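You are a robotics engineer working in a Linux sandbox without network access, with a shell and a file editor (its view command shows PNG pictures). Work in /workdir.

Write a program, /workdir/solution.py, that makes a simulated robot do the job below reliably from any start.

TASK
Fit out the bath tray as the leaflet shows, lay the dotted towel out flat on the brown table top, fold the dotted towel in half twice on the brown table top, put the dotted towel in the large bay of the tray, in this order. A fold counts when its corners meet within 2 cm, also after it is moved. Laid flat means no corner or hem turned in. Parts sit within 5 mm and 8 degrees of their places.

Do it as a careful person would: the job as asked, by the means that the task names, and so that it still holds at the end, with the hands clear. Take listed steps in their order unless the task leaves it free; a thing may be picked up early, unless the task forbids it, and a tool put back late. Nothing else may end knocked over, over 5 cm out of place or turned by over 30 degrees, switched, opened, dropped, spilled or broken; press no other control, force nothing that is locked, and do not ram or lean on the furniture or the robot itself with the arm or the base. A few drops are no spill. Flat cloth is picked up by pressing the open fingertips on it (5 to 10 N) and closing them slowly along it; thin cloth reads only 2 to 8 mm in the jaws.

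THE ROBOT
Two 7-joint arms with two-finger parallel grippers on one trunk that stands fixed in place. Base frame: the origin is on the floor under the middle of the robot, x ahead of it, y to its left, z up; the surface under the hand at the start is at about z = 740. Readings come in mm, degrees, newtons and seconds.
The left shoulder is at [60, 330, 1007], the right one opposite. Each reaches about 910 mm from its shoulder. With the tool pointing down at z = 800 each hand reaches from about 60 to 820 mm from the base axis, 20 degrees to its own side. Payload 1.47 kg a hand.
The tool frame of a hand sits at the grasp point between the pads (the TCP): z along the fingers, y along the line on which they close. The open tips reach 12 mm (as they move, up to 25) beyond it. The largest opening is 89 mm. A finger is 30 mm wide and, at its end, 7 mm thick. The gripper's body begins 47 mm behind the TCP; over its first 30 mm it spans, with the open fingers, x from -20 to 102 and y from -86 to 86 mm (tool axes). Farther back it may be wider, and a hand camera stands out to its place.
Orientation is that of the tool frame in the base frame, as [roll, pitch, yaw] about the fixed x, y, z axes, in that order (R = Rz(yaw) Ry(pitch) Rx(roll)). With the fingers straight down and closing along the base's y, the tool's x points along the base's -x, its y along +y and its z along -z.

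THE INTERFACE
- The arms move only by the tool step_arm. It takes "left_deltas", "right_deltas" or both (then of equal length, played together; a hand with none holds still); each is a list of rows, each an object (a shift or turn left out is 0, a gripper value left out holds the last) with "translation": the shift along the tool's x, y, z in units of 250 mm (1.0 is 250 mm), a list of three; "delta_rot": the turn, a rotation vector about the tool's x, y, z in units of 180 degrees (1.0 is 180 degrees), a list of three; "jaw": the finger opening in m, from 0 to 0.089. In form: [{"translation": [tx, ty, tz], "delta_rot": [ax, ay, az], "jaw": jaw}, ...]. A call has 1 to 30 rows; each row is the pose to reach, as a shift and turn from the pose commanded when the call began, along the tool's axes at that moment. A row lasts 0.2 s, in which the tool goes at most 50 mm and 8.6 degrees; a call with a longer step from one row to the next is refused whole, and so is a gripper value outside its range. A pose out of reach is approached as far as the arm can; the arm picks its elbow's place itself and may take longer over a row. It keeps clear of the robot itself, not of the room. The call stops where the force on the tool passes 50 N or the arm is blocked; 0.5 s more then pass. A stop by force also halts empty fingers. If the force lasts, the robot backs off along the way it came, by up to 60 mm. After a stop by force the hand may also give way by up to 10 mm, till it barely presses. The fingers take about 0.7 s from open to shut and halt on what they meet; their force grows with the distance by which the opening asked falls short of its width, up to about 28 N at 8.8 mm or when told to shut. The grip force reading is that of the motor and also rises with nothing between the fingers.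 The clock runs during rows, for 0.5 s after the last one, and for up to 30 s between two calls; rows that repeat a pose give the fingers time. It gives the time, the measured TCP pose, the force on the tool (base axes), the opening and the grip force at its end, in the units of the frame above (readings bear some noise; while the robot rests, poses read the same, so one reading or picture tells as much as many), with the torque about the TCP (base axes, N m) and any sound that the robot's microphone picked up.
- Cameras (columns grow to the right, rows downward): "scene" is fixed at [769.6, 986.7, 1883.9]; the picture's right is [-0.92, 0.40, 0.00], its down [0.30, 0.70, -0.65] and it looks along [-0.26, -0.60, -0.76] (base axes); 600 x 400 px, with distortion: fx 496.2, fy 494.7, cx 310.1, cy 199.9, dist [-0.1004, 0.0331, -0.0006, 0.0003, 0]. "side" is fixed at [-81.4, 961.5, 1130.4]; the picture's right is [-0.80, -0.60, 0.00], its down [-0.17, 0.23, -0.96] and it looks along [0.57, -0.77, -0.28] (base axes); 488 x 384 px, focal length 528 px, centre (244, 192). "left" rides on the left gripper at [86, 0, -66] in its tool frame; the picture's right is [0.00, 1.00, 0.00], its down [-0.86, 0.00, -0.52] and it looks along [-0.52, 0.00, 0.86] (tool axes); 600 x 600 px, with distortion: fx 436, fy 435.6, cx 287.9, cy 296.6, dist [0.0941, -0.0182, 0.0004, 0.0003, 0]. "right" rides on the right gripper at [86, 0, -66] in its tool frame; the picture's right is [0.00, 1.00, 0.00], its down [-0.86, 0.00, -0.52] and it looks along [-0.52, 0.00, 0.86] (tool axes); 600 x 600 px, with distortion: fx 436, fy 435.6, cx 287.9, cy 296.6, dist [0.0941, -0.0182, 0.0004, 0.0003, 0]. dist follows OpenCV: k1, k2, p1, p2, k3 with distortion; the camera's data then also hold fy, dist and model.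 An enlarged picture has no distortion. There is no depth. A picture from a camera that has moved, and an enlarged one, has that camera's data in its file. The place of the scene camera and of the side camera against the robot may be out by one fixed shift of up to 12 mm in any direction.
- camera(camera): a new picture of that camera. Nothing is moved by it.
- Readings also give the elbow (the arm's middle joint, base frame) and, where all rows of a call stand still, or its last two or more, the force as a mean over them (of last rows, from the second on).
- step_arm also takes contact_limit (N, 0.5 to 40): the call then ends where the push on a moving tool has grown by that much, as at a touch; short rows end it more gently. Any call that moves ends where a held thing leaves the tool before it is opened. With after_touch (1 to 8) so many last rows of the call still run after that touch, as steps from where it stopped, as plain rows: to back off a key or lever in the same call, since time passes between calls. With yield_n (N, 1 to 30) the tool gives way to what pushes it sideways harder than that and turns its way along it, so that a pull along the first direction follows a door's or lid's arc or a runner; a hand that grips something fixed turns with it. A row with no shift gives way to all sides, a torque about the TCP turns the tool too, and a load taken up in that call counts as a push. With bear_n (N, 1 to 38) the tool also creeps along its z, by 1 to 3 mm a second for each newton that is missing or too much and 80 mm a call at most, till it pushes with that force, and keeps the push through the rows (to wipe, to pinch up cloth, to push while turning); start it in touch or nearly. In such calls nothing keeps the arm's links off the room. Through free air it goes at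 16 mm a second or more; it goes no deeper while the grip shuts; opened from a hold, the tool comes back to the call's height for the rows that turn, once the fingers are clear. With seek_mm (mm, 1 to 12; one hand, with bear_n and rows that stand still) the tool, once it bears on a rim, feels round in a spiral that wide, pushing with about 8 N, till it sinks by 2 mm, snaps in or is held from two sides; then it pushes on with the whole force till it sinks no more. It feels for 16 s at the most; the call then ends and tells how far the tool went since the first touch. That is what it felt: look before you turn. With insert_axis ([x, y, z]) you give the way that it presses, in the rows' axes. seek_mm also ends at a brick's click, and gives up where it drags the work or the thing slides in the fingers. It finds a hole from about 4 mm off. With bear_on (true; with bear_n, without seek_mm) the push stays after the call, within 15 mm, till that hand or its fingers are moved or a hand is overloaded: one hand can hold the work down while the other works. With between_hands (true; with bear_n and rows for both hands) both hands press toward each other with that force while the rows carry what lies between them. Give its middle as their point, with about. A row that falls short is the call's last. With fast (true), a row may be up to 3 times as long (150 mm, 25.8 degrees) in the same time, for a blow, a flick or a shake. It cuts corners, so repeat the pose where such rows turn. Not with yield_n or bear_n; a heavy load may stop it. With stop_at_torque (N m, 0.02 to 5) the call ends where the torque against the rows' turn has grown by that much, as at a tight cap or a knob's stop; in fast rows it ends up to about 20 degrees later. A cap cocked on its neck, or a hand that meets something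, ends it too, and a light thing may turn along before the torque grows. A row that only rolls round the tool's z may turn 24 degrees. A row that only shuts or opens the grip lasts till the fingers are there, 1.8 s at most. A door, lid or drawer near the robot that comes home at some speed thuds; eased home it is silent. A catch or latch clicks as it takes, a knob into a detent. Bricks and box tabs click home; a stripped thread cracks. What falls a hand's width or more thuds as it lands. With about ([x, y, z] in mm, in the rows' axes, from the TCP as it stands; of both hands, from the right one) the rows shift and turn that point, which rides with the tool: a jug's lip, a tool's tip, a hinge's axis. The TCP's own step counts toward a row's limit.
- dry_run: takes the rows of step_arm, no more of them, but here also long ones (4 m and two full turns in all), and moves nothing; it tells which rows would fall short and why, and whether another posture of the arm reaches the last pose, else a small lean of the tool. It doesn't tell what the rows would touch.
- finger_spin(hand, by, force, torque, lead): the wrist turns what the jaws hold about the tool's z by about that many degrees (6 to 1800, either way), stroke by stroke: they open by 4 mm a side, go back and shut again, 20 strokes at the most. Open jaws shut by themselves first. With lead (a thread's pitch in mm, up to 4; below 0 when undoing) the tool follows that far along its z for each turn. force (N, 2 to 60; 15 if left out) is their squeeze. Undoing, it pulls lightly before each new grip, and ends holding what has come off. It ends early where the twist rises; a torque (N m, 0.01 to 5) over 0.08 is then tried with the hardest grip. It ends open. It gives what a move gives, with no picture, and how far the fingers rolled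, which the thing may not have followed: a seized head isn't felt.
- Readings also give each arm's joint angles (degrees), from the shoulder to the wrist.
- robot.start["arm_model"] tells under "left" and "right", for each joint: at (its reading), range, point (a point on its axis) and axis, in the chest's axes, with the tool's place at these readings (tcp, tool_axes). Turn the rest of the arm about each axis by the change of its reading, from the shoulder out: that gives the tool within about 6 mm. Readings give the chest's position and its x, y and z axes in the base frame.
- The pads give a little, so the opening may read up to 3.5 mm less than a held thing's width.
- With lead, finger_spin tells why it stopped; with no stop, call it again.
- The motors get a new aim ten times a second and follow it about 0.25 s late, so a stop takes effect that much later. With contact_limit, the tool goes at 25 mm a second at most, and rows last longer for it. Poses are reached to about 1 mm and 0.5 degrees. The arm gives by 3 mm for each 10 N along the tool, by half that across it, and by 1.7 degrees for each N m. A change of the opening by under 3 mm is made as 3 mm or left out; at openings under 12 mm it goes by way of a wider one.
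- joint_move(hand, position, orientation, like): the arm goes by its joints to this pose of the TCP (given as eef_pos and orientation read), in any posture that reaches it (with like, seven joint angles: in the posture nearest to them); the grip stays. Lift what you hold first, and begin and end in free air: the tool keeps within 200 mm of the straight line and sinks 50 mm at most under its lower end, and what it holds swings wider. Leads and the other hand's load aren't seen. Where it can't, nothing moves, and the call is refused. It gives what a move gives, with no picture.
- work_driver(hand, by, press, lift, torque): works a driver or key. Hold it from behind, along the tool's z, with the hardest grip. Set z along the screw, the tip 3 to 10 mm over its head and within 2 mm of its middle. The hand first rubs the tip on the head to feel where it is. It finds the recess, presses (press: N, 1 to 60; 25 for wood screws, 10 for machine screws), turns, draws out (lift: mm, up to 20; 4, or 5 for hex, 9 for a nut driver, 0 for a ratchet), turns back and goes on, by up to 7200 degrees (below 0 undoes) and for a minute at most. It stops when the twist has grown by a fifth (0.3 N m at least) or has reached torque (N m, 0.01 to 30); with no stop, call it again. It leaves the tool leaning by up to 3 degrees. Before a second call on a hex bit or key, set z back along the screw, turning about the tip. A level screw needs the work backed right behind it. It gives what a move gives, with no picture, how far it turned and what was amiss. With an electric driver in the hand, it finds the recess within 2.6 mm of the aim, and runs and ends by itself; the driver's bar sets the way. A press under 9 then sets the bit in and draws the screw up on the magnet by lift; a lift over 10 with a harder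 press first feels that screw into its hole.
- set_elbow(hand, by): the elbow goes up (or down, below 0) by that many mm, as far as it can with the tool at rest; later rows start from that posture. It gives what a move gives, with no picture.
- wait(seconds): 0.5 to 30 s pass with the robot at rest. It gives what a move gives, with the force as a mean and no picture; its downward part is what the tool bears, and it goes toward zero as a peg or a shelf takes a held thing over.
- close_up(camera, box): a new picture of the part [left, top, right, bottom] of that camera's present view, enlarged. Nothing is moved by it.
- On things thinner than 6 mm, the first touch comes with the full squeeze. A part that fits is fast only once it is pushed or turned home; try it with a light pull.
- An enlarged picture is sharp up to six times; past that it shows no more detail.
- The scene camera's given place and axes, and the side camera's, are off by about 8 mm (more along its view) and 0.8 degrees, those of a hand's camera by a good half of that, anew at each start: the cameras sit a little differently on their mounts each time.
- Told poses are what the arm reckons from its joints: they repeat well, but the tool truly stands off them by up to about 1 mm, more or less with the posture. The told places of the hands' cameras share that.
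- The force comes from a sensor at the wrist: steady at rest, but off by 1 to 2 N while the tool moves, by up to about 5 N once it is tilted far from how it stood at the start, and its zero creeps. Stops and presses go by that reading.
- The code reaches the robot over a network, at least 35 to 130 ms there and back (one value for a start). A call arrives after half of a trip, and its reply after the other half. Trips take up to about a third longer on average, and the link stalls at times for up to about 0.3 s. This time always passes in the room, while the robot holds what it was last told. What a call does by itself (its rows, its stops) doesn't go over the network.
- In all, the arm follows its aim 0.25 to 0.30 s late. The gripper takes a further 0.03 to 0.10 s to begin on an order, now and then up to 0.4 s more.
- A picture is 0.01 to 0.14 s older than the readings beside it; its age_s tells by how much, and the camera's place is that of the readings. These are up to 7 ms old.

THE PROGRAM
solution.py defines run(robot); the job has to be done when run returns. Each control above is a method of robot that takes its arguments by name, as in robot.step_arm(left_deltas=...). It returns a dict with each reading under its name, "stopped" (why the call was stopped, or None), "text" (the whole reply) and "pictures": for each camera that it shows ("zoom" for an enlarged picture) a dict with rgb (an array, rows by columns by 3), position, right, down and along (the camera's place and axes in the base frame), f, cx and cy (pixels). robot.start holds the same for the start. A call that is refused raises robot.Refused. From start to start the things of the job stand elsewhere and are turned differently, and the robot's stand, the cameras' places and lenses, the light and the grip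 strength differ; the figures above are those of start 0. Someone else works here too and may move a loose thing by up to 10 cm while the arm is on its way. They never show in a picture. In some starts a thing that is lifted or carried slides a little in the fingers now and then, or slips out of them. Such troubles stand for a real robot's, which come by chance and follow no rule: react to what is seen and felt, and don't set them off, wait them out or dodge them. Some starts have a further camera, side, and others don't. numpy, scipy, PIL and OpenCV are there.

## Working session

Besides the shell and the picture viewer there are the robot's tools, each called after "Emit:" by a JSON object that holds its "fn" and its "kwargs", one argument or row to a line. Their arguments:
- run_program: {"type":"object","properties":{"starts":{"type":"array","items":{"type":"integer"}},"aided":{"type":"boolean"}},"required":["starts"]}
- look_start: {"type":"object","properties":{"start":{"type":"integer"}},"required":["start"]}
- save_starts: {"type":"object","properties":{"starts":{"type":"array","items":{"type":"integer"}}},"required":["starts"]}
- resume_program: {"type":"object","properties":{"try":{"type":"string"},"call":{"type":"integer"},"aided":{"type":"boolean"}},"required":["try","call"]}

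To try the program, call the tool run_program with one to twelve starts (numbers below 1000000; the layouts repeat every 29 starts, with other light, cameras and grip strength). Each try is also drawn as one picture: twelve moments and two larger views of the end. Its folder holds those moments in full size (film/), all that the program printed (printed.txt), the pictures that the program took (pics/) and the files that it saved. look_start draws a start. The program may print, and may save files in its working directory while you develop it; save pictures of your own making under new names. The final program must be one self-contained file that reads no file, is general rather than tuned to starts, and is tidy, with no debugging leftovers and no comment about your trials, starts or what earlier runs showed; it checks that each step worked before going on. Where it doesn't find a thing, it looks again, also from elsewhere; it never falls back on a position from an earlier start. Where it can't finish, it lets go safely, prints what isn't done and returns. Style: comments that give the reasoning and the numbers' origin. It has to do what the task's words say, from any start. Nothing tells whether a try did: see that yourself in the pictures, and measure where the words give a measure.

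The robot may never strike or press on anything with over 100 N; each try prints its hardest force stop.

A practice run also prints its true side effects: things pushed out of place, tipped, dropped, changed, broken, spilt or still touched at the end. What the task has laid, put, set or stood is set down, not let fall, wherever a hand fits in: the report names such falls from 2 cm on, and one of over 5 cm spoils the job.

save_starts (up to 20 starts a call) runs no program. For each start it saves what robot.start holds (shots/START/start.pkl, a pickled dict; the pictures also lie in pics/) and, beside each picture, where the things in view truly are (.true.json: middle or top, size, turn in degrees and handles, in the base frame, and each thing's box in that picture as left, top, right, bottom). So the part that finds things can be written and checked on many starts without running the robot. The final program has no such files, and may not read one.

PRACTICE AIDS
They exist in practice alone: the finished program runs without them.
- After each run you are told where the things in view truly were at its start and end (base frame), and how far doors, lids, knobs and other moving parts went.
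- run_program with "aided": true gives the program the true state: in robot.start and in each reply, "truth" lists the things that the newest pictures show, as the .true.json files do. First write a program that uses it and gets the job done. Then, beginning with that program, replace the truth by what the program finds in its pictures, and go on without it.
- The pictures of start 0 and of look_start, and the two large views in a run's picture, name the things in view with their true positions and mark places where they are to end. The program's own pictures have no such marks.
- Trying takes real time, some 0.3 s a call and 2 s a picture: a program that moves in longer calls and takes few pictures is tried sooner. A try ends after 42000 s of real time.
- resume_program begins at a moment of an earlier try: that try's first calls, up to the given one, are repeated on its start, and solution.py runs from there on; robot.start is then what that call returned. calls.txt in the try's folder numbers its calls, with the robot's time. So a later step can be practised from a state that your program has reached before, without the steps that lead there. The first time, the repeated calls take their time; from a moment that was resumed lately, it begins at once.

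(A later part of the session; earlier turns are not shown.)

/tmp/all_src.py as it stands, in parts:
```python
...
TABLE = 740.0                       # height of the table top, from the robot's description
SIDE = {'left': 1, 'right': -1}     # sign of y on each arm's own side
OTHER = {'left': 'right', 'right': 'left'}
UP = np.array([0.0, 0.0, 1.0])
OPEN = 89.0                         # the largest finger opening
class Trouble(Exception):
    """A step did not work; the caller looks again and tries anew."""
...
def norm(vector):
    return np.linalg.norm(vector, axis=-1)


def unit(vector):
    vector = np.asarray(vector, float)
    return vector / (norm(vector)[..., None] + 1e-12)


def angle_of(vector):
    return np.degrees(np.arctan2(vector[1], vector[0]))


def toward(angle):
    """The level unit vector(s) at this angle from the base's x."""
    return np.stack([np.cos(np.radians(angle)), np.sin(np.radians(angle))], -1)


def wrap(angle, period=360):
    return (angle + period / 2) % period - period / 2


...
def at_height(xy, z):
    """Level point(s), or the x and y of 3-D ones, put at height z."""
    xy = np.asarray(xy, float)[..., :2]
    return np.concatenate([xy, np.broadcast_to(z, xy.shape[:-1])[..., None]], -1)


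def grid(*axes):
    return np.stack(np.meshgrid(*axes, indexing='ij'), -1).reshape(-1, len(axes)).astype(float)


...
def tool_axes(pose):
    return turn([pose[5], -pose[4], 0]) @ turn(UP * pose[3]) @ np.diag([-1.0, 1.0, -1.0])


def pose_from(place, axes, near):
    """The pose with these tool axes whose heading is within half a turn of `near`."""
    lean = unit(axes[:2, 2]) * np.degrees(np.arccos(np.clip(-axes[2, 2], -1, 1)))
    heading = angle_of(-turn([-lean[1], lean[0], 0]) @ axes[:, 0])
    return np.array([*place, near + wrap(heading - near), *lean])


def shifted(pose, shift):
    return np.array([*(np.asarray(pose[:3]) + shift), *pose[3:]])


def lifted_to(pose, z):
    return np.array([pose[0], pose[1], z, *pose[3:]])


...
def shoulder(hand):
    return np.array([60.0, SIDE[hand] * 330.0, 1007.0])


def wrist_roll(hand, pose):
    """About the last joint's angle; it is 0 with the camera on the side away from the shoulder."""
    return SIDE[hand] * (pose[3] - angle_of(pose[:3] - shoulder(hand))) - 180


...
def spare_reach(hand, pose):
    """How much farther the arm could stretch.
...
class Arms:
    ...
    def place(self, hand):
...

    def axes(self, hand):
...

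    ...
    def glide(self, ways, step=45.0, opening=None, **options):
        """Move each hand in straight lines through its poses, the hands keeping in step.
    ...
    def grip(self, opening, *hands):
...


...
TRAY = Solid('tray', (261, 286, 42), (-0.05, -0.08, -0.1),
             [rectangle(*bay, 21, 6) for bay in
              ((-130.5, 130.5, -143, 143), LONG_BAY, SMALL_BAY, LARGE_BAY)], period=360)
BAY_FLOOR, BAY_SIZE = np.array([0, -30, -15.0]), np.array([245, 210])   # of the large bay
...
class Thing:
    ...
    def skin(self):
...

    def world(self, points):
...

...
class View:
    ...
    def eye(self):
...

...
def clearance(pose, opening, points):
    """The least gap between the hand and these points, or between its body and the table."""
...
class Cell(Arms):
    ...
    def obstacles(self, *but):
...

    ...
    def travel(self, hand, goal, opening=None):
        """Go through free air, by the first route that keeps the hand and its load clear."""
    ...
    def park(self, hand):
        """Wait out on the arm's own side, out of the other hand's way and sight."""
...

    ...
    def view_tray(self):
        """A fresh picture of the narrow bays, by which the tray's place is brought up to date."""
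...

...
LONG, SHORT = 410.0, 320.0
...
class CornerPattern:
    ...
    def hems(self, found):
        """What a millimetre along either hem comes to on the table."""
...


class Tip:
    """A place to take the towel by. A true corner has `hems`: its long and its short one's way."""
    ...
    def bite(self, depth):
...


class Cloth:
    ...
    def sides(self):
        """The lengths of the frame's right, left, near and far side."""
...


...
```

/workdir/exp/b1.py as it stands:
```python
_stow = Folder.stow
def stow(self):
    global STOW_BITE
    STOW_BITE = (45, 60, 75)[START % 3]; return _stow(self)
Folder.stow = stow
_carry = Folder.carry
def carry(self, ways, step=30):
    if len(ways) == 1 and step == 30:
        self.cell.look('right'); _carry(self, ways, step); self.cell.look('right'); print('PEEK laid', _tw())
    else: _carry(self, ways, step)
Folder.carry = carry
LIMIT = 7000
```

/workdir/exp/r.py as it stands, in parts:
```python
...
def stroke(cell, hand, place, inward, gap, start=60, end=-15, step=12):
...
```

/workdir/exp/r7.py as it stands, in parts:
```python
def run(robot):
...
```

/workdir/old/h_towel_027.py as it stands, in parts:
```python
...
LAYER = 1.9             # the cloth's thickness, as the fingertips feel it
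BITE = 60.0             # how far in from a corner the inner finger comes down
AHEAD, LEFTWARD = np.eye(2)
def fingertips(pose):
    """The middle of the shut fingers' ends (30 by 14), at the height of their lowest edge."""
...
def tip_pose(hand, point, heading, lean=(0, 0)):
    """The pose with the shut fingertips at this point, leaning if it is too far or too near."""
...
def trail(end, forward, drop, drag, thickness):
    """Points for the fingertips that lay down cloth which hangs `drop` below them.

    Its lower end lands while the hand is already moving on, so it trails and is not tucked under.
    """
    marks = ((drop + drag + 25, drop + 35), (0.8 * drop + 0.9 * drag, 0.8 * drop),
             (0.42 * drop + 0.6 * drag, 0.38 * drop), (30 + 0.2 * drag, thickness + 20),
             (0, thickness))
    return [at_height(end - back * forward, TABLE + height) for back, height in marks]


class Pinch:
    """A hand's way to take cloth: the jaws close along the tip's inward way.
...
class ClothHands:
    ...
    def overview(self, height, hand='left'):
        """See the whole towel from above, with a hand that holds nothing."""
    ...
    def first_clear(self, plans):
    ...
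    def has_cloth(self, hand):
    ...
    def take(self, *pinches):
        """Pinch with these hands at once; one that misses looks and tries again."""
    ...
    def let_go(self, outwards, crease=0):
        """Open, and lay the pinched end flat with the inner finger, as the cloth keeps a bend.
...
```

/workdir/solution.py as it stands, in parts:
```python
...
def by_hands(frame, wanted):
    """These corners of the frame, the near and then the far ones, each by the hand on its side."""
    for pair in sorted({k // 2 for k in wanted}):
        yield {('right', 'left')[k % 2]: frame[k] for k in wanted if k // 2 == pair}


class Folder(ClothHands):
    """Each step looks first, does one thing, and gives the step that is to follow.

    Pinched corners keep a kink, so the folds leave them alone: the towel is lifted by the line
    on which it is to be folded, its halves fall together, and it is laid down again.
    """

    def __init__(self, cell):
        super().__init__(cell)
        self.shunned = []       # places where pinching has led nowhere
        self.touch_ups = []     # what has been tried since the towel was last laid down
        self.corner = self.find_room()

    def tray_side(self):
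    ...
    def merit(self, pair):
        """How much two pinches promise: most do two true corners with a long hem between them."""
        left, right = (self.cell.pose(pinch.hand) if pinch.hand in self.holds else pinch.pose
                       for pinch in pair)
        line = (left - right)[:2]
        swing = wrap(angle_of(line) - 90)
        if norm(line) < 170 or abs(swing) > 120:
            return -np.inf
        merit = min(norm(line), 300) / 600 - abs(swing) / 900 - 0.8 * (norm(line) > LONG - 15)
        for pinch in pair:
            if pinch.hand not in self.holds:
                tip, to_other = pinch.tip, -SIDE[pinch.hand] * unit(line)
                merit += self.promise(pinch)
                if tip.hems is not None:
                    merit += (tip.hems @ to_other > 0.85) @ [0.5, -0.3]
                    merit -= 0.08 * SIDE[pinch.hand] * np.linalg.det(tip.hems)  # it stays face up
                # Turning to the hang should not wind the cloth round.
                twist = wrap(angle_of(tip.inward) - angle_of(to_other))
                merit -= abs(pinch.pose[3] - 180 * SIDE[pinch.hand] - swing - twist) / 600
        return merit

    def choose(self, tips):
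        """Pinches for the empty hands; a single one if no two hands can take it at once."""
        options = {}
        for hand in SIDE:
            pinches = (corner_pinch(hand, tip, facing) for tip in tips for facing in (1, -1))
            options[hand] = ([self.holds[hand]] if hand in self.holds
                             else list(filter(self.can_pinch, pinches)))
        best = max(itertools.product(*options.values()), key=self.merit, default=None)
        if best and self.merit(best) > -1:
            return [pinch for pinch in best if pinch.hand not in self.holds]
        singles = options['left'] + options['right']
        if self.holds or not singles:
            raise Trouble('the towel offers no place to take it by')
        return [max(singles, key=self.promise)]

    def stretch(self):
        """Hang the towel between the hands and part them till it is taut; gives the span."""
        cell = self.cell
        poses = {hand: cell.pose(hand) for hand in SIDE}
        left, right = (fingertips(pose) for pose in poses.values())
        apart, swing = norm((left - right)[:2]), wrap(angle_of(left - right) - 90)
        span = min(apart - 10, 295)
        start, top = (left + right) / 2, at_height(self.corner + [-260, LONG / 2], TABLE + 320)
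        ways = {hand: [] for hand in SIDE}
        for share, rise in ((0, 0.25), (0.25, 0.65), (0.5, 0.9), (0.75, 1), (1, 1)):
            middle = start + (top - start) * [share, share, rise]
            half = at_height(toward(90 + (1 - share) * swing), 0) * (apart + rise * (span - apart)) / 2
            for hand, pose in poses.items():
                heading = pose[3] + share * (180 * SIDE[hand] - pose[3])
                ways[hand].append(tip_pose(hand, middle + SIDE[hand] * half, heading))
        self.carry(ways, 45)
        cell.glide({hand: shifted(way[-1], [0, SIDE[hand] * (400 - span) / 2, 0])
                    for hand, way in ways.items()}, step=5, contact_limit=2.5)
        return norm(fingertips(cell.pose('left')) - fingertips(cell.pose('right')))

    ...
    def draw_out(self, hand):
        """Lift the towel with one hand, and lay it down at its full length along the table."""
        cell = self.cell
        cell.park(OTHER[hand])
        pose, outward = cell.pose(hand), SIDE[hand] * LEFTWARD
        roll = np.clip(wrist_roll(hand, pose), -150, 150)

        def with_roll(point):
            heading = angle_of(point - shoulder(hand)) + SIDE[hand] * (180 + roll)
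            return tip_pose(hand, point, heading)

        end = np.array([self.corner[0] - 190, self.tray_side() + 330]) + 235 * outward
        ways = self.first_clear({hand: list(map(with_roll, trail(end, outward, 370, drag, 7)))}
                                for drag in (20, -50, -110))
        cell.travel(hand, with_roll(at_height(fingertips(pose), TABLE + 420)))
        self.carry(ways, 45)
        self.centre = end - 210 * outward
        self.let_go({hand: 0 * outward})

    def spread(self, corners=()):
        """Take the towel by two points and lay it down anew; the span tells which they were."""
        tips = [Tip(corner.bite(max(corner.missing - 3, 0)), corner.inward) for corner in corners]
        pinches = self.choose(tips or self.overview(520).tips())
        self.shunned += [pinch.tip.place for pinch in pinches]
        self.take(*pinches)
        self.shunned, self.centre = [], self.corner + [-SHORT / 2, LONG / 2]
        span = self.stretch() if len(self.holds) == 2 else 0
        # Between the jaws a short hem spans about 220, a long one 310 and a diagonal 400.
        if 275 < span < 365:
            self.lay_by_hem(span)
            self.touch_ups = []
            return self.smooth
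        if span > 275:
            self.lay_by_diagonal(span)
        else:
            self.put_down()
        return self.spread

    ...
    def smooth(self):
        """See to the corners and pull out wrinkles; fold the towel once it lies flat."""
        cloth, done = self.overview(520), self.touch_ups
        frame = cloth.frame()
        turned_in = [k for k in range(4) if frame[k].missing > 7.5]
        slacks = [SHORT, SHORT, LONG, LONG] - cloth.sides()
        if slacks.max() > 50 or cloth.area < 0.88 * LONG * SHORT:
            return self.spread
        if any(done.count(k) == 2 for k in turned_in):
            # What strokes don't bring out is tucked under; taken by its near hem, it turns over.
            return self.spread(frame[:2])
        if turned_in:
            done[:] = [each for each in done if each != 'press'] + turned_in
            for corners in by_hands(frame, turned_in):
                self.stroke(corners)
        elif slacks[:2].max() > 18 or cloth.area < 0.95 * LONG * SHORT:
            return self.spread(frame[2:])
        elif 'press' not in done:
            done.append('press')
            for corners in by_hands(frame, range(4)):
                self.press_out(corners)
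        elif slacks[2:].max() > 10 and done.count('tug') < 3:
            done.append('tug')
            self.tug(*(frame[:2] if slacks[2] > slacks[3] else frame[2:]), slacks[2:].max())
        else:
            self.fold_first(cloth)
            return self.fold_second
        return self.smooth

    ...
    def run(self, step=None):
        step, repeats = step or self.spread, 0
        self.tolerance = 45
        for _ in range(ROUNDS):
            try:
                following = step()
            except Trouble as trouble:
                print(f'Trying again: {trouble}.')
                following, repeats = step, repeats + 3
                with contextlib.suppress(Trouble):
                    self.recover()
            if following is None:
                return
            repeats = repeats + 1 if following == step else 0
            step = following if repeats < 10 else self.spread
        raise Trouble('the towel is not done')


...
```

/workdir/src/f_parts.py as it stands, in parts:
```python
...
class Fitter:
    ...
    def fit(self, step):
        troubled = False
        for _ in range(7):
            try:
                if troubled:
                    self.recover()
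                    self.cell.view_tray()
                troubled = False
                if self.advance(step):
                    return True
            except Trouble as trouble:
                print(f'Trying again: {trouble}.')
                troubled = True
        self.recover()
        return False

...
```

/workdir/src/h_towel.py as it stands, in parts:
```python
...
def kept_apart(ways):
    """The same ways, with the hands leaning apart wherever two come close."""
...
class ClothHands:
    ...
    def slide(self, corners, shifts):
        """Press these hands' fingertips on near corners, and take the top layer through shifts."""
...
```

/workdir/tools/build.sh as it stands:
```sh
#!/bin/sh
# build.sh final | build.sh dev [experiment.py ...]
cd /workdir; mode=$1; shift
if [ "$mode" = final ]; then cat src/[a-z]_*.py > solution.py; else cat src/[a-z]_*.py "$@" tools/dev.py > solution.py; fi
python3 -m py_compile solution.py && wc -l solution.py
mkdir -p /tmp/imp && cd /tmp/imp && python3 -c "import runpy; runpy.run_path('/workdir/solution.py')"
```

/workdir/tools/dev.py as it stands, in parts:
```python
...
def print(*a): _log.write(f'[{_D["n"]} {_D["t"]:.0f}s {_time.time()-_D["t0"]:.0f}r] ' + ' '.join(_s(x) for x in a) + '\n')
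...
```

```bash
cd /workdir && cat src/e_cell.py
```

```text
# ---------------------------------------------------------------------------------------------
# What stands where, and how to move and look among it
# ---------------------------------------------------------------------------------------------

PARTS = (SOAP, DISH, GREEN, ORANGE, PLAIN, STAND)   # easiest first: each one found is masked out
UPRIGHT = [np.eye(3)]

# Camera places and forward leans from which the hands see the table, well above the leaflet.
LOOKOUTS = {'left': [((520, 330, 1220), 20), ((740, 420, 1200), 26), ((700, 160, 1200), 26)],
            'right': [((520, -330, 1220), 20), ((720, -200, 1200), 32)]}
MORE_LOOKOUTS = {'left': [((430, 520, 1150), 20), ((430, 120, 1150), 20), ((760, 300, 1120), 42)],
                 'right': [((500, -60, 1150), 20), ((620, -480, 1150), 26)]}


def is_sure(thing, strictness=1.0):
    """True matches score about 0.6 by their edges and as much again by their tint."""
    return thing is not None and thing.score > strictness * (0.72 if thing.shape.tint else 0.4)


def best_of(things):
    return max(filter(None, things), key=lambda thing: thing.score, default=None)


def camera_pose(hand, eye, heading, lean):
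    """The pose that puts the hand's camera at `eye`."""
    pose = np.array([*eye, heading, *lean], float)
    return in_range(hand, shifted(pose, -tool_axes(pose) @ LENS))


def hand_blocks(opening):
    """Blocks round the fingertips, fingers, knuckles, body, camera and wrist (tool axes)."""
    tip, half = tip_length(opening), opening / 2
    return np.array([[(-15, -half - 12, tip - 40), (15, half + 12, tip)],
                     [(-18, -half - 22, tip - 50), (18, half + 22, tip - 40)],
                     [(-20, -half - 42, -110), (20, half + 42, tip - 50)],
                     [(-25, -55, -110), (40, 55, -47)],
                     [(40, -27, -110), (108, 27, -47)],
                     [(-75, -55, -300), (60, 55, -110)]])


def hand_parts(pose, opening):
    """Points all over each of those blocks."""
    return [pose[:3] + grid(*np.linspace(low, high, 6).T) @ tool_axes(pose).T
            for low, high in hand_blocks(opening)]


def clearance(pose, opening, points):
    """The least gap between the hand and these points, or between its body and the table."""
    axes, blocks = tool_axes(pose), hand_blocks(opening)
    local = (points - pose[:3]) @ axes
    outside = np.maximum(blocks[:, :1] - local, local - blocks[:, 1:])
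    lowest = pose[2] + (blocks[1:] * axes[2]).min(1).sum(1).min()
    return min(norm(np.maximum(outside, 0)).min(initial=500), lowest - TABLE)


class Cell(Arms):
    """The robot with its picture of the table."""

    def __init__(self, robot):
        super().__init__(robot)
        self.cameras = {hand: Camera() for hand in SIDE}
        self.things = {}                    # by shape, as last seen
        self.loads = {}                     # by hand: the part it holds, in the tool's axes
        self.leaflet = np.empty((0, 3))
        self.heap = np.empty((0, 3))        # points over the crumpled towel
        self.table_edge = None

    # Moving ------------------------------------------------------------------------------------

    def obstacles(self, *but):
        skins = [thing.skin for shape, thing in self.things.items() if shape not in but]
        return np.vstack([self.leaflet, *skins])

    def hand_parts(self, hand):
        return hand_parts(self.pose(hand), self.opening(hand))

    def load_at(self, hand, pose):
        load, axes = self.loads[hand], tool_axes(pose)
        return Thing(load.shape, pose[:3] + axes @ load.centre, axes @ load.axes)

    def routes(self, hand, start, goal):
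        """Ways from one pose to another: straight, then ever higher and farther round."""
        yield [goal]
        detours = ((0, 0), (-100, 0), (-50, 120), (-200, 0), (-50, 250), (80, 120))
        for (ahead, aside), rise in itertools.product(detours, (0, 45, 90, 150)):
            height = max(start[2], goal[2]) + rise
            first, last = lifted_to(start, height), lifted_to(goal, height)
            middle = (first[:3] + last[:3]) / 2 + [ahead, SIDE[hand] * aside, 0]
            detour = [np.array([*middle, *end[3:]]) for end in (first, last)] if ahead else []
            yield [first, *detour, last, goal]
            if detour:
                yield [*detour, goal]
                yield [shifted((start + goal) / 2, [ahead, SIDE[hand] * aside, rise]), goal]

    def travel(self, hand, goal, opening=None):
        """Go through free air, by the first route that keeps the hand and its load clear."""
        points = np.vstack([self.obstacles(), self.heap, *self.hand_parts(OTHER[hand])])
        tree = cKDTree(points)
        widest = max(self.opening(hand), opening or 0)

        def gap(pose):
            if not 2 < spare_reach(hand, pose) < 518 or abs(wrist_roll(hand, pose)) > 175:
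                return -50.0
            load = tree.query(self.load_at(hand, pose).skin)[0].min() if hand in self.loads else 99
            return min(clearance(pose, widest, points), load, 20)

        start = self.pose(hand)
        enough = min(max(gap(start), 3), gap(goal)) - 2
        best = (0, None)
        for route in self.routes(hand, start, goal):
            poses = [pose for a, b in zip([start, *route], route)
                     for pose in np.linspace(a, b, int(abs(b - a).max() / 20) + 2)[1:]]
            best = max(best, (min(map(gap, poses)), route), key=lambda pair: pair[0])
            if best[0] >= enough:
                break
        if best[1] is None:
            raise Trouble(f'there is no clear way for the {hand} hand')
        self.move({hand: best[1]}, opening=opening)

    def park(self, hand):
        """Wait out on the arm's own side, out of the other hand's way and sight."""
        bearing = SIDE[hand] * 35
        roll = np.clip(wrist_roll(hand, self.pose(hand)), -120, 120)
        place = at_height(shoulder(hand)[:2] + 370 * toward(bearing), 1020)
        if norm(place - self.place(hand)) > 20:
            self.travel(hand, np.array([*place, bearing + SIDE[hand] * (180 + roll), 0, 0]), OPEN)

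    # Looking -----------------------------------------------------------------------------------

    def look(self, hand):
        camera = self.cameras[hand]
        picture = self.call('camera', camera=hand)['pictures'][hand]
        view = View(picture, camera, self.place(hand), self.axes(hand), self.opening(hand))
        if camera.table_tones is None:
            # The upper half of the first view is mostly table, and what lies on it is paler.
            pixels = tones(blur(view.rgb[:300], 2)).reshape(-1, 3)
            camera.table_tones = np.median(pixels[pixels[:, 2] < np.quantile(pixels[:, 2], 0.7)], 0)
        return view

    def look_from(self, hand, eye, lean):
        self.travel(hand, camera_pose(hand, eye, 180, (lean, 0)), OPEN)
        return self.look(hand)

    def scan(self, hand, lookouts):
        self.park(OTHER[hand])
        return [self.look_from(hand, *lookout) for lookout in lookouts[hand]]

    def look_at(self, hand, point, distance, heading, slant=31):
        """View a point from about this heading, `slant` degrees off the vertical."""
        points = np.vstack([self.obstacles(), self.heap, *self.hand_parts(OTHER[hand])])
        changes = grid(np.arange(-180, 180, 15), (0, -15, 15, -30), (0, 60, 120))
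        for spin, tip, farther in sorted(changes, key=lambda change: abs(change) @ [1, 2, 0.5]):
            ahead = toward(heading + spin)
            way = toward(slant + tip)
            eye = point - (distance + farther) * np.array([*ahead * way[1], -way[0]])
            pose = camera_pose(hand, eye, heading + spin, ahead * (slant + tip - 31))
            if reachable(hand, pose) and clearance(pose, OPEN, points) > 20:
                self.travel(hand, pose, OPEN)
                return self.look(hand)
        raise Trouble(f'the {hand} hand cannot get a view of {np.round(point)}')

    def covers(self, shape):
        """What may hide part of this shape from a camera above."""
        top = self.things[shape].skin[:, 2].max() if shape in self.things else TABLE
        others = [thing.skin for thing in self.things.values() if thing.shape is not shape]
        loads = [self.load_at(hand, self.pose(hand)).skin for hand in self.loads]
        return [skin for skin in others if skin[:, 2].max() > top + 3] + loads

    def recheck(self, view, shape):
        """Update a thing from this view, as it may have been moved; tells if it was found."""
        known, covers = self.things[shape], self.covers(shape)
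        least = 0.3 if shape is TRAY else 0.6
        thing = confirm(view, known, 15, covers, least=least)
        if not is_sure(thing, 1.3):
            guess = known
            swing = min(shape.period / 2, 45) if abs(guess.axes[2, 2]) > 0.99 else 45
            for radius in (130, 40):
                guess = search(view, guess, radius, swing, 2.5 if shape is TRAY else 1.3, covers)
            thing = best_of([thing, confirm(view, guess, 8, covers)])
        if not is_sure(thing, 0.75 if norm(thing.centre - known.centre) < 8 else 1):
            return False
        for part in list(self.things.values()):
            if shape is TRAY and part.sunk:
                self.things[part.shape] = part.riding(known, thing)
        self.things[shape] = thing
        return True

    def view_tray(self):
        """A fresh picture of the narrow bays, by which the tray's place is brought up to date."""
        for distance in (210, 380):
            view = self.look_at('right', self.things[TRAY].world([-25, 95, 35]), distance, 180)
            if self.recheck(view, TRAY):
                return view
        raise Trouble('the tray is no longer where it was')

    def spot(self, views, shape, rests):
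        """Search the table in these views for a part; tells if it was found."""
        self.things.pop(shape, None)
        low, high = np.array([self.table_edge, -700]), np.array([self.table_edge + 690, 740])
        covers = self.covers(shape) + [self.leaflet] * bool(len(self.leaflet))
        found = best_of(seek(view, shape, rests, low, high, covers) for view in views)
        if is_sure(found):
            self.things[shape] = found
        return shape in self.things

    def calibrate(self, hand, views, shapes):
        """Find how the camera truly sits on the hand: things stay put while the hand turns."""
        sightings = []
        for view in views:
            for shape in shapes:
                covers = self.covers(shape)
                if Sighting(view, self.things[shape], 1).share_in_sight > 0.3:
                    thing = confirm(view, self.things[shape], 30, covers, least=0.45)
                    if is_sure(thing):
                        sightings.append(Sighting(view, thing, 2.5, covers))
            for _ in range(2 * bool(sightings)):
                things = [self.things[shape] for shape in shapes]
                self.things.update(zip(shapes, adjust(sightings, things, camera=view.camera)))
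                sightings = [Sighting(each.view, self.things[each.thing.shape], 1.2,
                                      self.covers(each.thing.shape)) for each in sightings]

    def circle_over(self, hand, point, distance):
        """Views of one point from headings that lie far apart."""
        bearing = angle_of(point - shoulder(hand))
        return [self.look_at(hand, point, distance, bearing + SIDE[hand] * (180 + roll))
                for roll in (-140, -70, 10)]

    def survey(self):
        """Find the tray, the table's edge, the leaflet and the parts, and calibrate the cameras."""
        self.move({hand: lifted_to(self.pose(hand), 1100) for hand in SIDE}, opening=OPEN)
        views = {hand: [] for hand in SIDE}
        for hand in sorted(SIDE, key=lambda hand: SIDE[hand] * self.place(hand)[1]):
            eye, lean = LOOKOUTS[hand][0]
            pose = camera_pose(hand, eye, 180, (lean, 0))
            angles = Rotation.from_matrix(tool_axes(pose)).as_euler('xyz', degrees=True)
            # By the joints, so that both arms begin elbow up with the last joint mid-range.
            self.call('joint_move', hand=hand, position=pose[:3].tolist(),
                      orientation=angles.tolist(), like=[0, -20, 0, 90, 0, 70, 0])
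        for hand in ('right', 'left'):
            views[hand] = [self.look_from(hand, *lookout) for lookout in LOOKOUTS[hand]]
        self.find_tray(views['right'])
        tray = self.things[TRAY]
        every = views['left'] + views['right']
        nearest = tray.skin[:, 0].min()
        self.table_edge = find_table_edge(every, nearest - 20) or nearest
        self.find_leaflet(every)
        for shape in PARTS:
            self.spot(views['left'], shape, UPRIGHT)
        self.note_heap(every)

        parts = [shape for shape in PARTS if shape in self.things]
        if parts:
            handy = min((self.things[shape].centre for shape in parts),
                        key=lambda centre: norm(centre[:2] - (480, 330)))
            self.calibrate('left', views['left'] + self.circle_over('left', handy, 290), parts)
        self.park('left')
        self.calibrate('right', self.circle_over('right', tray.world([0, 80, 21]), 215), [TRAY])
        self.find_leaflet(every)
        self.note_heap(every)

    def find_tray(self, views):
        more = (self.look_from('right', *lookout) for lookout in MORE_LOOKOUTS['right'])
        for view in itertools.chain(views, more):
            tray = search(view, Thing.on_table(TRAY, view.eye, UPRIGHT[0]), 240, 180, 3)
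            self.things[TRAY] = confirm(view, tray, 12)
            if is_sure(self.things[TRAY]):
                return self.calibrate('right', [view], [TRAY])
        raise Trouble('the tray was not found')

    def find_leaflet(self, views):
        low, high = np.array([self.table_edge, -600]), np.array([self.table_edge + 690, 600])
        more = ([self.look_from(hand, *lookout) for lookout in MORE_LOOKOUTS[hand]]
                for hand in SIDE)
        for extra in itertools.chain([[]], more):
            views += extra
            leaflet = find_leaflet(views, low, high, [self.things[TRAY].skin])
            if leaflet is not None:
                self.leaflet = leaflet
                return
        raise Trouble('the leaflet was not found')

    def note_heap(self, views):
        """Mark where the crumpled towel lies: it rises to some 70 mm in its middle."""
        votes = 0
        for view in views:
            plan = Plan(view, (self.table_edge, -600), (1000, 600), TABLE + 15, 1.5, [self.leaflet])
            votes = votes + plan.seen * (dotted_ground(plan) - 0.45)
        count, labels, stats, _ = cv2.connectedComponentsWithStats((votes > 0).astype(np.uint8))
        if count > 1:
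            towel = labels == 1 + stats[1:, cv2.CC_STAT_AREA].argmax()
            towel = cv2.morphologyEx(towel.astype(np.uint8), cv2.MORPH_CLOSE, disc(14))
            depth = cv2.distanceTransform(cv2.dilate(towel, disc(3)), cv2.DIST_L2, 3)[::7, ::7]
            heights = TABLE + np.minimum(10 + 1.5 * plan.step * depth, 70)
            self.heap = at_height(plan.xy[::7, ::7], heights)[depth > 0]
```

```bash
cd /workdir && cat > src/i_fold.py <<'EOF'


# ---------------------------------------------------------------------------------------------
# Spreading, folding and stowing the towel
# ---------------------------------------------------------------------------------------------

# A fold's arc: how far along and how high, as shares of the whole way, and the angle at which
# the side hem then leaves the jaws. It stays under the half circle, so that it pulls nothing.
ARC = np.array([(0.15, 0.19, 45), (0.32, 0.36, 75), (0.5, 0.45, 100), (0.72, 0.32, 130),
                (0.9, 0.14, 160), (1, 0, 180)])
TRAIL_ANGLES = (90, 100, 130, 165, 180)


def trail(end, forward, drop, drag):
    """Points for the fingertips that lay down cloth which hangs `drop` below them.

    Its lower end lands while the hand is already moving on, so it trails and is not tucked under.
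    """
    marks = ((drop + drag + 25, drop + 35), (0.8 * drop + 0.9 * drag, 0.8 * drop),
             (0.42 * drop + 0.6 * drag, 0.38 * drop), (30 + 0.2 * drag, 27), (0, 7))
    return [at_height(end - back * forward, TABLE + height) for back, height in marks]


def corner_way(hand, heading, points, edges):
    """Poses through these points, from this heading on, with the tool's x along the edges."""
    way = []
    for point, edge in zip(points, edges):
        down = unit(edge * edge[2] - UP)
        pose = pose_from(point, np.array([edge, np.cross(down, edge), down]).T, heading)
        heading = pose[3]
        way.append(tip_pose(hand, point, heading, pose[4:]))
    return way


def pad_edges(across, forward, angles, tilt=0.7):
    """How the pads' lower edge has to run for a held corner to stay smooth: at 45 to both hems.

    One hem goes `across` to the other hand; the other leaves at these angles from `forward`,
    downward at 90 and backward at 180. A shorter `forward` or a lesser tilt spares the wrist.
    """
    return [unit([*across - cos * forward, tilt * sin]) for cos, sin in toward(angles)]


def by_hands(frame, wanted):
    """These corners of the frame, the near and then the far ones, each by the hand on its side."""
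    for pair in sorted({k // 2 for k in wanted}):
        yield {('right', 'left')[k % 2]: frame[k] for k in wanted if k // 2 == pair}


class Folder(ClothHands):
    """Each step looks first, does one thing, and gives the step that is to follow.

    The towel is laid out beside the tray with its long hems across. Its far half is folded
    toward the robot and then its left half to the right, so that all corners end near right.
    """

    def __init__(self, cell):
        super().__init__(cell)
        self.shunned = []       # places where pinching has led nowhere
        self.kept = []          # pinches that were kept from one laying down to the next
        self.touch_ups = []     # what has been tried since the towel was last laid or folded
        self.targets = []       # the corners on which the last fold was to come down
        self.corner = self.find_room()

    def tray_side(self):
        return self.cell.things[TRAY].skin[:, 1].max()

    def find_room(self):
        """Where the flat towel's far right corner had best be, for the hands to do both folds."""
        nearest = np.array([self.cell.table_edge + SHORT, self.tray_side()])
        points = self.cell.obstacles()
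        points = points[points[:, 2] < TABLE + 130][::2]
        tree = cKDTree(points[:, :2])

        def room(corner):
            tips = list(map(Tip, corner + grid((-SHORT, 0), (0, LONG)), grid((1, -1), (1, -1))))
            tips += [tips[1], Tip(corner - (SHORT / 2 + 22) * AHEAD, LEFTWARD)]
            pinches = list(map(Pinch, ('right', 'left') * 3, tips, (-1, 1, 1, -1, 1, 1)))
            towel = corner + grid(np.linspace(-SHORT, 0, 30), np.linspace(0, LONG, 30))
            gaps = [clearance(pinch.pose, pinch.opening, points) for pinch in pinches]
            gaps += [2 * (corner[0] - nearest[0]), 2 * tree.query(towel)[0].min()]
            gaps += [505 - spare_reach(pinch.hand, pinch.pose) for pinch in pinches]
            return -np.exp(-np.array(gaps) / 10).sum() - sum(each.strain for each in pinches) / 20

        return max(nearest + grid(range(10, 140, 8), range(45, 250, 10)), key=room)

    # Spreading ---------------------------------------------------------------------------------

    def promise(self, pinch):
        tried = sum(norm(place - pinch.tip.place) < 40 for place in self.shunned)
        return pinch.tip.score - 0.4 * tried

    def merit(self, pair):
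        """How much two pinches promise: most do two true corners with a long hem between them."""
        left, right = (self.cell.pose(pinch.hand) if pinch.hand in self.holds else pinch.pose
                       for pinch in pair)
        line = (left - right)[:2]
        swing = wrap(angle_of(line) - 90)
        if norm(line) < 170 or abs(swing) > 120:
            return -np.inf
        merit = min(norm(line), 300) / 600 - abs(swing) / 900 - 0.8 * (norm(line) > LONG + 10)
        for pinch in pair:
            if pinch.hand not in self.holds:
                tip, to_other = pinch.tip, -SIDE[pinch.hand] * unit(line)
                merit += self.promise(pinch)
                if tip.hems is not None:
                    merit += (tip.hems @ to_other > 0.85) @ [0.5, -0.3]
                # Turning to the hang should not wind the cloth round.
                twist = wrap(angle_of(tip.inward) - angle_of(to_other))
                merit -= abs(pinch.pose[3] - 180 * SIDE[pinch.hand] - swing - twist) / 600
        return merit

    def choose(self, tips):
        """Pinches for the empty hands; a single one if no two hands can take it at once."""
        options = {}
        for hand in SIDE:
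            pinches = (Pinch(hand, tip, facing) for tip in tips for facing in (1, -1))
            options[hand] = ([self.holds[hand]] if hand in self.holds
                             else list(filter(self.can_pinch, pinches)))
        best = max(itertools.product(*options.values()), key=self.merit, default=None)
        if best and self.merit(best) > -1:
            # The far one first: its arm can then lean out of the other's way.
            return sorted((pinch for pinch in best if pinch.hand not in self.holds),
                          key=lambda pinch: -pinch.pose[0])
        singles = options['left'] + options['right']
        if self.holds or not singles:
            raise Trouble('the towel offers no place to take it by')
        return [max(singles, key=self.promise)]

    def stretch(self):
        """Hang the towel between the hands and part them till it is taut; gives the span."""
        cell = self.cell
        poses = {hand: cell.pose(hand) for hand in SIDE}
        left, right = (fingertips(pose) for pose in poses.values())
        apart, swing = norm((left - right)[:2]), wrap(angle_of(left - right) - 90)
        span = min(apart - 10, 330)
        start, top = (left + right) / 2, at_height(self.corner + [-260, LONG / 2], TABLE + 330)
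        ways = {hand: [] for hand in SIDE}
        for share, rise in ((0, 0.25), (0.25, 0.65), (0.5, 0.9), (0.75, 1), (1, 1)):
            middle = start + (top - start) * [share, share, rise]
            half = toward(90 + (1 - share) * swing) * (apart + rise * (span - apart)) / 2
            for hand, pose in poses.items():
                heading = pose[3] + share * (180 * SIDE[hand] - pose[3])
                ways[hand].append(tip_pose(hand, middle + [*SIDE[hand] * half, 0], heading))
        self.carry(kept_apart(ways), 45)
        cell.glide({hand: shifted(way[-1], [0, SIDE[hand] * (440 - span) / 2, 0])
                    for hand, way in ways.items()}, step=5, contact_limit=2.5)
        return norm(fingertips(cell.pose('left')) - fingertips(cell.pose('right')))

    def lay(self, span, drop, drag, facings=None):
        """Go from the hang down and ahead to where the far hem is to lie."""
        def plan(shift, swing):
            ways = {}
            for hand, side in SIDE.items():
                end = self.corner + shift + [-0.7 * BITE, 0.7 * BITE + span * (side > 0)]
                # Dragging draws the near hem out; the hands keep 225 from the robot's middle.
                points = trail(end, AHEAD, drop, min(drag, end[0] - drop - 250))
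                edges = np.eye(3)[[0] * len(points)]
                if facings:
                    edges = np.multiply(pad_edges(-side * LEFTWARD, swing * AHEAD, TRAIL_ANGLES),
                                        facings[hand])
                ways[hand] = corner_way(hand, 180 * side, points, edges)
            return ways

        shifts = ([0, 0], [-8, 10], [10, -10], [-16, 25], [-30, 45], [-45, 70])
        self.carry(self.first_clear(plan(shift, swing)
                                    for shift in shifts for swing in (1, 0.6, 0.25)), 35)

    def lay_open(self, span):
        """Lay it by a diagonal or a short hem, so that its other two corners lie open.

        By a diagonal, the half that hung toward the robot ends on top. The hand whose long hem
        runs along that half keeps its hold, and the other is to take that hem's far end.
        """
        keeper, drop = 'right', LONG - 25
        if span > LONG - 50:
            keeper, drop = min(('right', 'left'), key=lambda hand: self.holds[hand].long_side), 245
        self.lay(span - 10, drop, min(self.corner[0] - self.cell.table_edge - drop - 50, 30))
        pinch, freed = self.holds[keeper], [OTHER[keeper]]
        if pinch.tip.hems is None and span < 430 or self.kept.count(pinch) == 2:
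            freed.append(keeper)
        self.kept.append(pinch)
        self.shunned = [self.cell.place(freed[0])[:2]]
        for hand in freed:
            self.let_go(hand, SIDE[hand] * LEFTWARD)

    def draw_out(self, hand):
        """Lift the towel with one hand, and lay it down at its full length along the table."""
        cell = self.cell
        if self.holds.pop(OTHER[hand], None):
            cell.grip(OPEN, OTHER[hand])
        cell.park(OTHER[hand])
        pose, outward = cell.pose(hand), SIDE[hand] * LEFTWARD
        roll = np.clip(wrist_roll(hand, pose), -150, 150)

        def with_roll(point):
            heading = angle_of(point - shoulder(hand)) + SIDE[hand] * (180 + roll)
            return tip_pose(hand, point, heading)

        end = np.array([self.corner[0] - 190, self.tray_side() + 330]) + 235 * outward
        ways = self.first_clear({hand: list(map(with_roll, trail(end, outward, 390, drag)))}
                                for drag in (20, -50, -110))
        cell.travel(hand, with_roll(at_height(fingertips(pose), TABLE + 430)))
        self.carry(ways, 45)
        self.centre = end - 210 * outward
        self.let_go(hand, outward)

    def put_down(self):
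        """Leave the towel to the hand that more surely has a corner."""
        self.draw_out(max(self.holds, key=lambda hand: self.holds[hand].tip.score))

    def spread(self, corners=()):
        """Take the towel by two points and lay it down anew; the span tells which they were."""
        cell = self.cell
        tips = [Tip(corner.bite(max(corner.missing - 3, 0)), corner.inward) for corner in corners]
        pinches = self.choose(tips or self.overview(520).tips())
        self.shunned += [pinch.tip.place for pinch in pinches]
        self.take(*pinches)
        self.shunned, self.touch_ups = [], []
        self.centre = self.corner + [-SHORT / 2, LONG / 2]
        facings = {hand: pinch.long_side or np.sign(
            cell.axes(hand)[:, 0] @ (cell.place(OTHER[hand]) - cell.place(hand)))
            for hand, pinch in self.holds.items()}
        span = self.stretch() if len(self.holds) == 2 else 0
        # Between the jaws a short hem spans about 270, a long one 360 and a diagonal 440.
        if 320 < span < 400:
            self.lay(span - 1, SHORT - 0.7 * BITE, 100, facings)
            for hand, side in SIDE.items():
                self.let_go(hand, unit(AHEAD + side * LEFTWARD))
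            return self.smooth
        if span > 235:
            self.lay_open(span)
        else:
            self.put_down()
        return self.spread

    def smooth(self):
        """See to the corners and pull out wrinkles; fold the towel once it lies flat."""
        cloth, done = self.overview(520), self.touch_ups
        frame = cloth.frame()
        turned_in = [k for k in range(4) if frame[k].missing > 7.5]
        slacks = [SHORT, SHORT, LONG, LONG] - cloth.sides()
        if slacks.max() > 50 or cloth.area < 0.88 * LONG * SHORT:
            return self.spread
        if turned_in and all(done.count(k) < 2 for k in turned_in):
            done += turned_in
            for corners in by_hands(frame, turned_in):
                self.stroke(corners)
        elif turned_in or slacks[:2].max() > 18 or cloth.area < 0.95 * LONG * SHORT:
            # What strokes don't bring out is tucked under; taken by its near hem, it turns over.
            return self.spread(frame[:2])
        elif slacks[2:].max() > 10 and done.count('tug') < 3:
            done.append('tug')
            right, left = frame[:2] if slacks[2] > slacks[3] else frame[2:]
            pull = unit(left.place - right.place) * (slacks[2:].max() / 2 + 3)
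            self.slide({'right': right, 'left': left}, {'right': [-pull], 'left': [pull]})
        else:
            self.fold([Pinch('right', frame[2], 1), Pinch('left', frame[3], -1)], frame[:2], 1)
            return self.fold_again
        return self.smooth

    # Folding -----------------------------------------------------------------------------------

    def fold(self, pinches, targets, layers):
        """Take an end by two places and lay them over onto the same two of the other end."""
        floor, ways = TABLE + layers * LAYER, {}
        for pinch, other, target in zip(pinches, pinches[::-1], targets):
            start, end = pinch.tip.bite(pinch.bite), target.bite(pinch.bite)
            forward, across = unit(end - start), other.tip.place - start
            across = unit(across - forward * (across @ forward))
            points = at_height(start + ARC[:, :1] * (end - start),
                               floor + 7 + ARC[:, 1] * norm(end - start))
            slant = 1.41 * pinch.tip.inward @ across    # 1 at a corner, 0 square on a hem
            edges = pad_edges(across, slant * forward, ARC[:, 2], 0.7 * slant / layers)
            facing = np.sign(tool_axes(pinch.pose)[:2, 0] @ across)
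            ways[pinch.hand] = corner_way(pinch.hand, pinch.pose[3], points,
                                          np.multiply(edges, facing))
        ways = self.first_clear([ways])
        self.take(*pinches)
        self.carry(ways)
        self.centre = self.centre + forward * norm(end - start) / 4
        self.targets, self.touch_ups = targets[layers - 1:], []
        for pinch, target in zip(pinches, targets):
            self.let_go(pinch.hand, -target.inward, floor, pinch.bite - 12)

    def true_up(self, cloth, layers):
        """See that the corners on top lie flat on their targets; tells if anything was done."""
        corners, frame = cloth.corners(), cloth.frame()
        for hand, target, outer in zip(('right', 'left'), self.targets, frame):
            near = [each for each in corners if norm(each.place - target.place) < 40]
            if not near and hand not in self.touch_ups:
                self.touch_ups.append(hand)
                outer.missing = max(outer.missing, 10)
                self.stroke({hand: outer}, (2 * layers - 1) * LAYER)
                return True
        return False

    def fold_again(self):
        """Fold the strip's left end over: its two corners in one hand, its crease in the other."""
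        cloth = self.overview(440)
        if np.abs(cloth.sides() - np.repeat((SHORT / 2, LONG), 2)).max() > 30:
            return self.unfold
        if self.true_up(cloth, 1):
            return self.fold_again
        frame = cloth.frame()
        right, left = (Tip(far.place + 22 * unit(near.place - far.place),
                           cloth.middle(k, k + 2).inward)
                       for k, (near, far) in enumerate(zip(frame, frame[2:])))
        self.fold([Pinch('left', left, -1, 38), Pinch('right', frame[1], 1, 44)],
                  [right, frame[0]], 2)
        return self.stow

    def unfold(self):
        """A pinch with both fingers on the cloth takes the top layer alone; the rest falls open."""
        corner = self.overview(440).frame()[0]
        self.take(Pinch('right', Tip(corner.bite(30), corner.inward, free=0), -1, 44))
        self.put_down()
        return self.spread

    def stow(self):
        """Take all layers at the open end, and trail it into the bay over the tray's far wall."""
        cell, cloth = self.cell, self.overview(340)
        if np.abs(cloth.sides() - np.repeat((SHORT / 2, LONG / 2), 2)).max() > 30:
            return self.unfold
        if self.true_up(cloth, 2):
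            return self.stow
        cell.park('left')
        cell.view_tray()
        tray, hem = cell.things[TRAY], cloth.middle(0, 2)
        floor = tray.world(BAY_FLOOR)
        pinch = Pinch('right', hem, 1, STOW_BITE)
        way = [tip_pose('right', at_height(hem.bite(depth), TABLE + height), pinch.pose[3])
               for depth, height in ((80, 110), (130, 200), (130, 300))]
        marks = ((150, 295), (155, 180), (90, 145), (10, 80), (-30, 35), (pinch.bite - 108, 14))
        way += [tip_pose('right', floor + tray.axes @ [ahead, 0, height], wrap(tray.yaw) - 270)
                for ahead, height in marks]
        ways = self.first_clear([{'right': way}])
        self.take(pinch)
        self.carry(ways)
        self.centre = floor[:2]
        self.let_go('right', -tray.axes[:2, 0], floor[2] + 3 * LAYER)
        return self.inspect

    def inspect(self):
        cloth = self.overview(340, 'right')
        return None

    def recover(self):
        """Let go of what lies on the table, lay down what still hangs, and draw back."""
        cell = self.cell
        self.holds = {hand: pinch for hand, pinch in self.holds.items() if self.has_cloth(hand)}
        for hand in SIDE:
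            if cell.place(hand)[2] < TABLE + 80:
                self.holds.pop(hand, None)
                cell.grip(30, hand)
                cell.glide({hand: lifted_to(cell.pose(hand), TABLE + 150)})
        if self.holds:
            self.put_down()
        cell.straighten()

    def run(self, step=None):
        step, repeats = step or self.spread, 0
        for _ in range(ROUNDS):
            try:
                following = step()
            except Trouble as trouble:
                print(f'Trying again: {trouble}.')
                following, repeats = step, repeats + 3
                with contextlib.suppress(Trouble):
                    self.recover()
            if following is None:
                return
            repeats = repeats + 1 if following == step else 0
            step = following if repeats < 10 else self.spread
        raise Trouble('the towel is not done')


ROUNDS = 30
STOW_BITE = 60
EOF
cat tools/dev.py; cat tools/build.sh; cat exp/r.py; cat exp/r7.py; cat exp/b1.py; cat tools/mock.py tools/mocktest.py; grep -n "def tug" -A22 old/h_towel_027.py
```

```text
# ---- development logging (never part of the final file)
import os as _os, sys as _sys, time as _time, pickle as _pickle, traceback as _tb
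START = int(_os.getcwd().split('start')[-1].split('_')[0]) if 'start' in _os.getcwd() else 0
_log = open('log.txt', 'w', buffering=1); _D = dict(n=0, truth=None, t0=_time.time(), t=0, views=0, cell=None)
np.set_printoptions(precision=1, suppress=True, linewidth=250)
_NAMES = {'bottle stand': STAND, 'blue soap dish': DISH, 'yuzu soap': SOAP, 'small body wash bottle': GREEN, 'small conditioner bottle': PLAIN, 'small shampoo bottle': ORANGE, 'cypress bath tray': TRAY}
def _s(a):
    if isinstance(a, Thing): return f'<{a.shape.name} {_s(a.centre)} y{a.yaw:.1f} t{np.degrees(np.arccos(np.clip(a.axes[2,2],-1,1))):.1f} s{a.score:.2f}>'
    if isinstance(a, (Solid, Bottle)): return a.name
    if isinstance(a, Tip): return f'<{"pt" if a.hems is None else "C" + "-+"[int(np.linalg.det(a.hems) > 0)]} {a.place[0]:.0f},{a.place[1]:.0f} a{angle_of(a.inward):.0f} s{a.score:.2f} f{a.free:.1f}>'
    if isinstance(a, Pinch): return f'{a.hand}:[{_s(a.tip)},{a.facing:.0f}] {a.opening:.0f}'
    if isinstance(a, View): return f'view{a.number}'
    if isinstance(a, np.ndarray): return f'array{a.shape}' if a.size > 24 else _s(a.tolist())
    if isinstance(a, (list, tuple)): return '[' + ','.join(_s(x) for x in a) + ']'
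    if isinstance(a, dict): return '{' + ','.join(f'{_s(k)}:{_s(v)}' for k, v in a.items()) + '}'
    if isinstance(a, (float, np.floating)): return f'{a:.1f}'
    return str(a)[:300] if not isinstance(a, str) else a
def print(*a): _log.write(f'[{_D["n"]} {_D["t"]:.0f}s {_time.time()-_D["t0"]:.0f}r] ' + ' '.join(_s(x) for x in a) + '\n')
def true(name):
    for t in _D['truth'] or ():
        if t['name'] == name or _NAMES.get(t['name']) is name: return t
def _tr(shape):
    t = true(shape)
    return f"true{_s(t['centre'])} y{t['yaw']+90} t{t['tilt']}" if t else ''
def _wrap(owner, name, after=None, quiet=False):
    f = getattr(owner, name)
    def g(self, *a, **k):
        if not quiet: print('>', name, *a, *([k] if k else []))
        r = f(self, *a, **k)
        if after: after(self, r, *a, **k)
        return r
    setattr(owner, name, g)
def _called(self, r, control, **k):
    _D['n'] += 1; _D['t'] = r.get('time_s', _D['t']); _D['cell'] = self
    if r.get('truth'): _D['truth'] = r['truth']
    if _time.time() - _D['t0'] > globals().get('LIMIT', 1e9): raise RuntimeError('dev time limit')
    if control != 'camera':
        hs = [h for h in SIDE if h + '_deltas' in k or k.get('hand') == h]
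        print('  .', control[:5], *[f"{h[0]}{len(k.get(h+'_deltas',[]))} {_s(self.pose(h))} F{_s(self.force(h))} w{self.opening(h)} g{self.readings[h+'_finger_force']:.0f} q{[round(v) for v in self.readings[h+'_joint angles']]}".replace(', ', ',') for h in hs])
        for h in getattr(self, 'loads', ()):
            t = true(self.loads[h].shape)
            if t: print('  . load off', (np.array(t['centre']) - self.load_at(h, self.pose(h)).centre) @ self.axes(h), 'tilt', t['tilt'])
    if r.get('stopped'): print('  . stopped:', r['stopped'][:90])
    if 'seek_mm' in k: print('  seek:', r['text'][-260:].replace(chr(10), ' '))
def _looked(self, v, hand):
    v.number = _D['views']; _D['views'] += 1
    _os.makedirs('views', exist_ok=True)
    pic = dict(v.picture); pic['rgb'] = cv2.imencode('.png', pic['rgb'])[1]
    _pickle.dump(dict(pic=pic, hand=hand, pos=self.place(hand), rot=self.axes(hand), w=self.opening(hand), mount=v.camera.mount, tones=v.camera.table_tones, truth=_D['truth'], n=_D['n'],
                      things={k.name: (t.centre, t.axes) for k, t in self.things.items()}, loads={h: (t.shape.name, t.centre, t.axes) for h, t in self.loads.items()}), open(f'views/{v.number}.pkl', 'wb'))
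    print('  look', hand, v)
def save_state(cell):
    _pickle.dump(dict(cams={h: (c.mount, c.table_tones) for h, c in cell.cameras.items()}, things={k.name: (t.centre, t.axes) for k, t in cell.things.items()}, leaflet=cell.leaflet, heap=cell.heap, edge=cell.table_edge), open('state.pkl', 'wb'))
def load_state(cell, f):
    s = _pickle.load(open(f, 'rb')); by = {k.name: k for k in _NAMES.values()}
    for h, (m, t) in s['cams'].items(): cell.cameras[h].mount, cell.cameras[h].table_tones = m, t
    cell.things = {by[n]: Thing(by[n], *v) for n, v in s['things'].items()}; cell.leaflet, cell.heap, cell.table_edge = s['leaflet'], s['heap'], s['edge']
_wrap(Arms, 'call', _called, True); _wrap(Cell, 'look', _looked, True)
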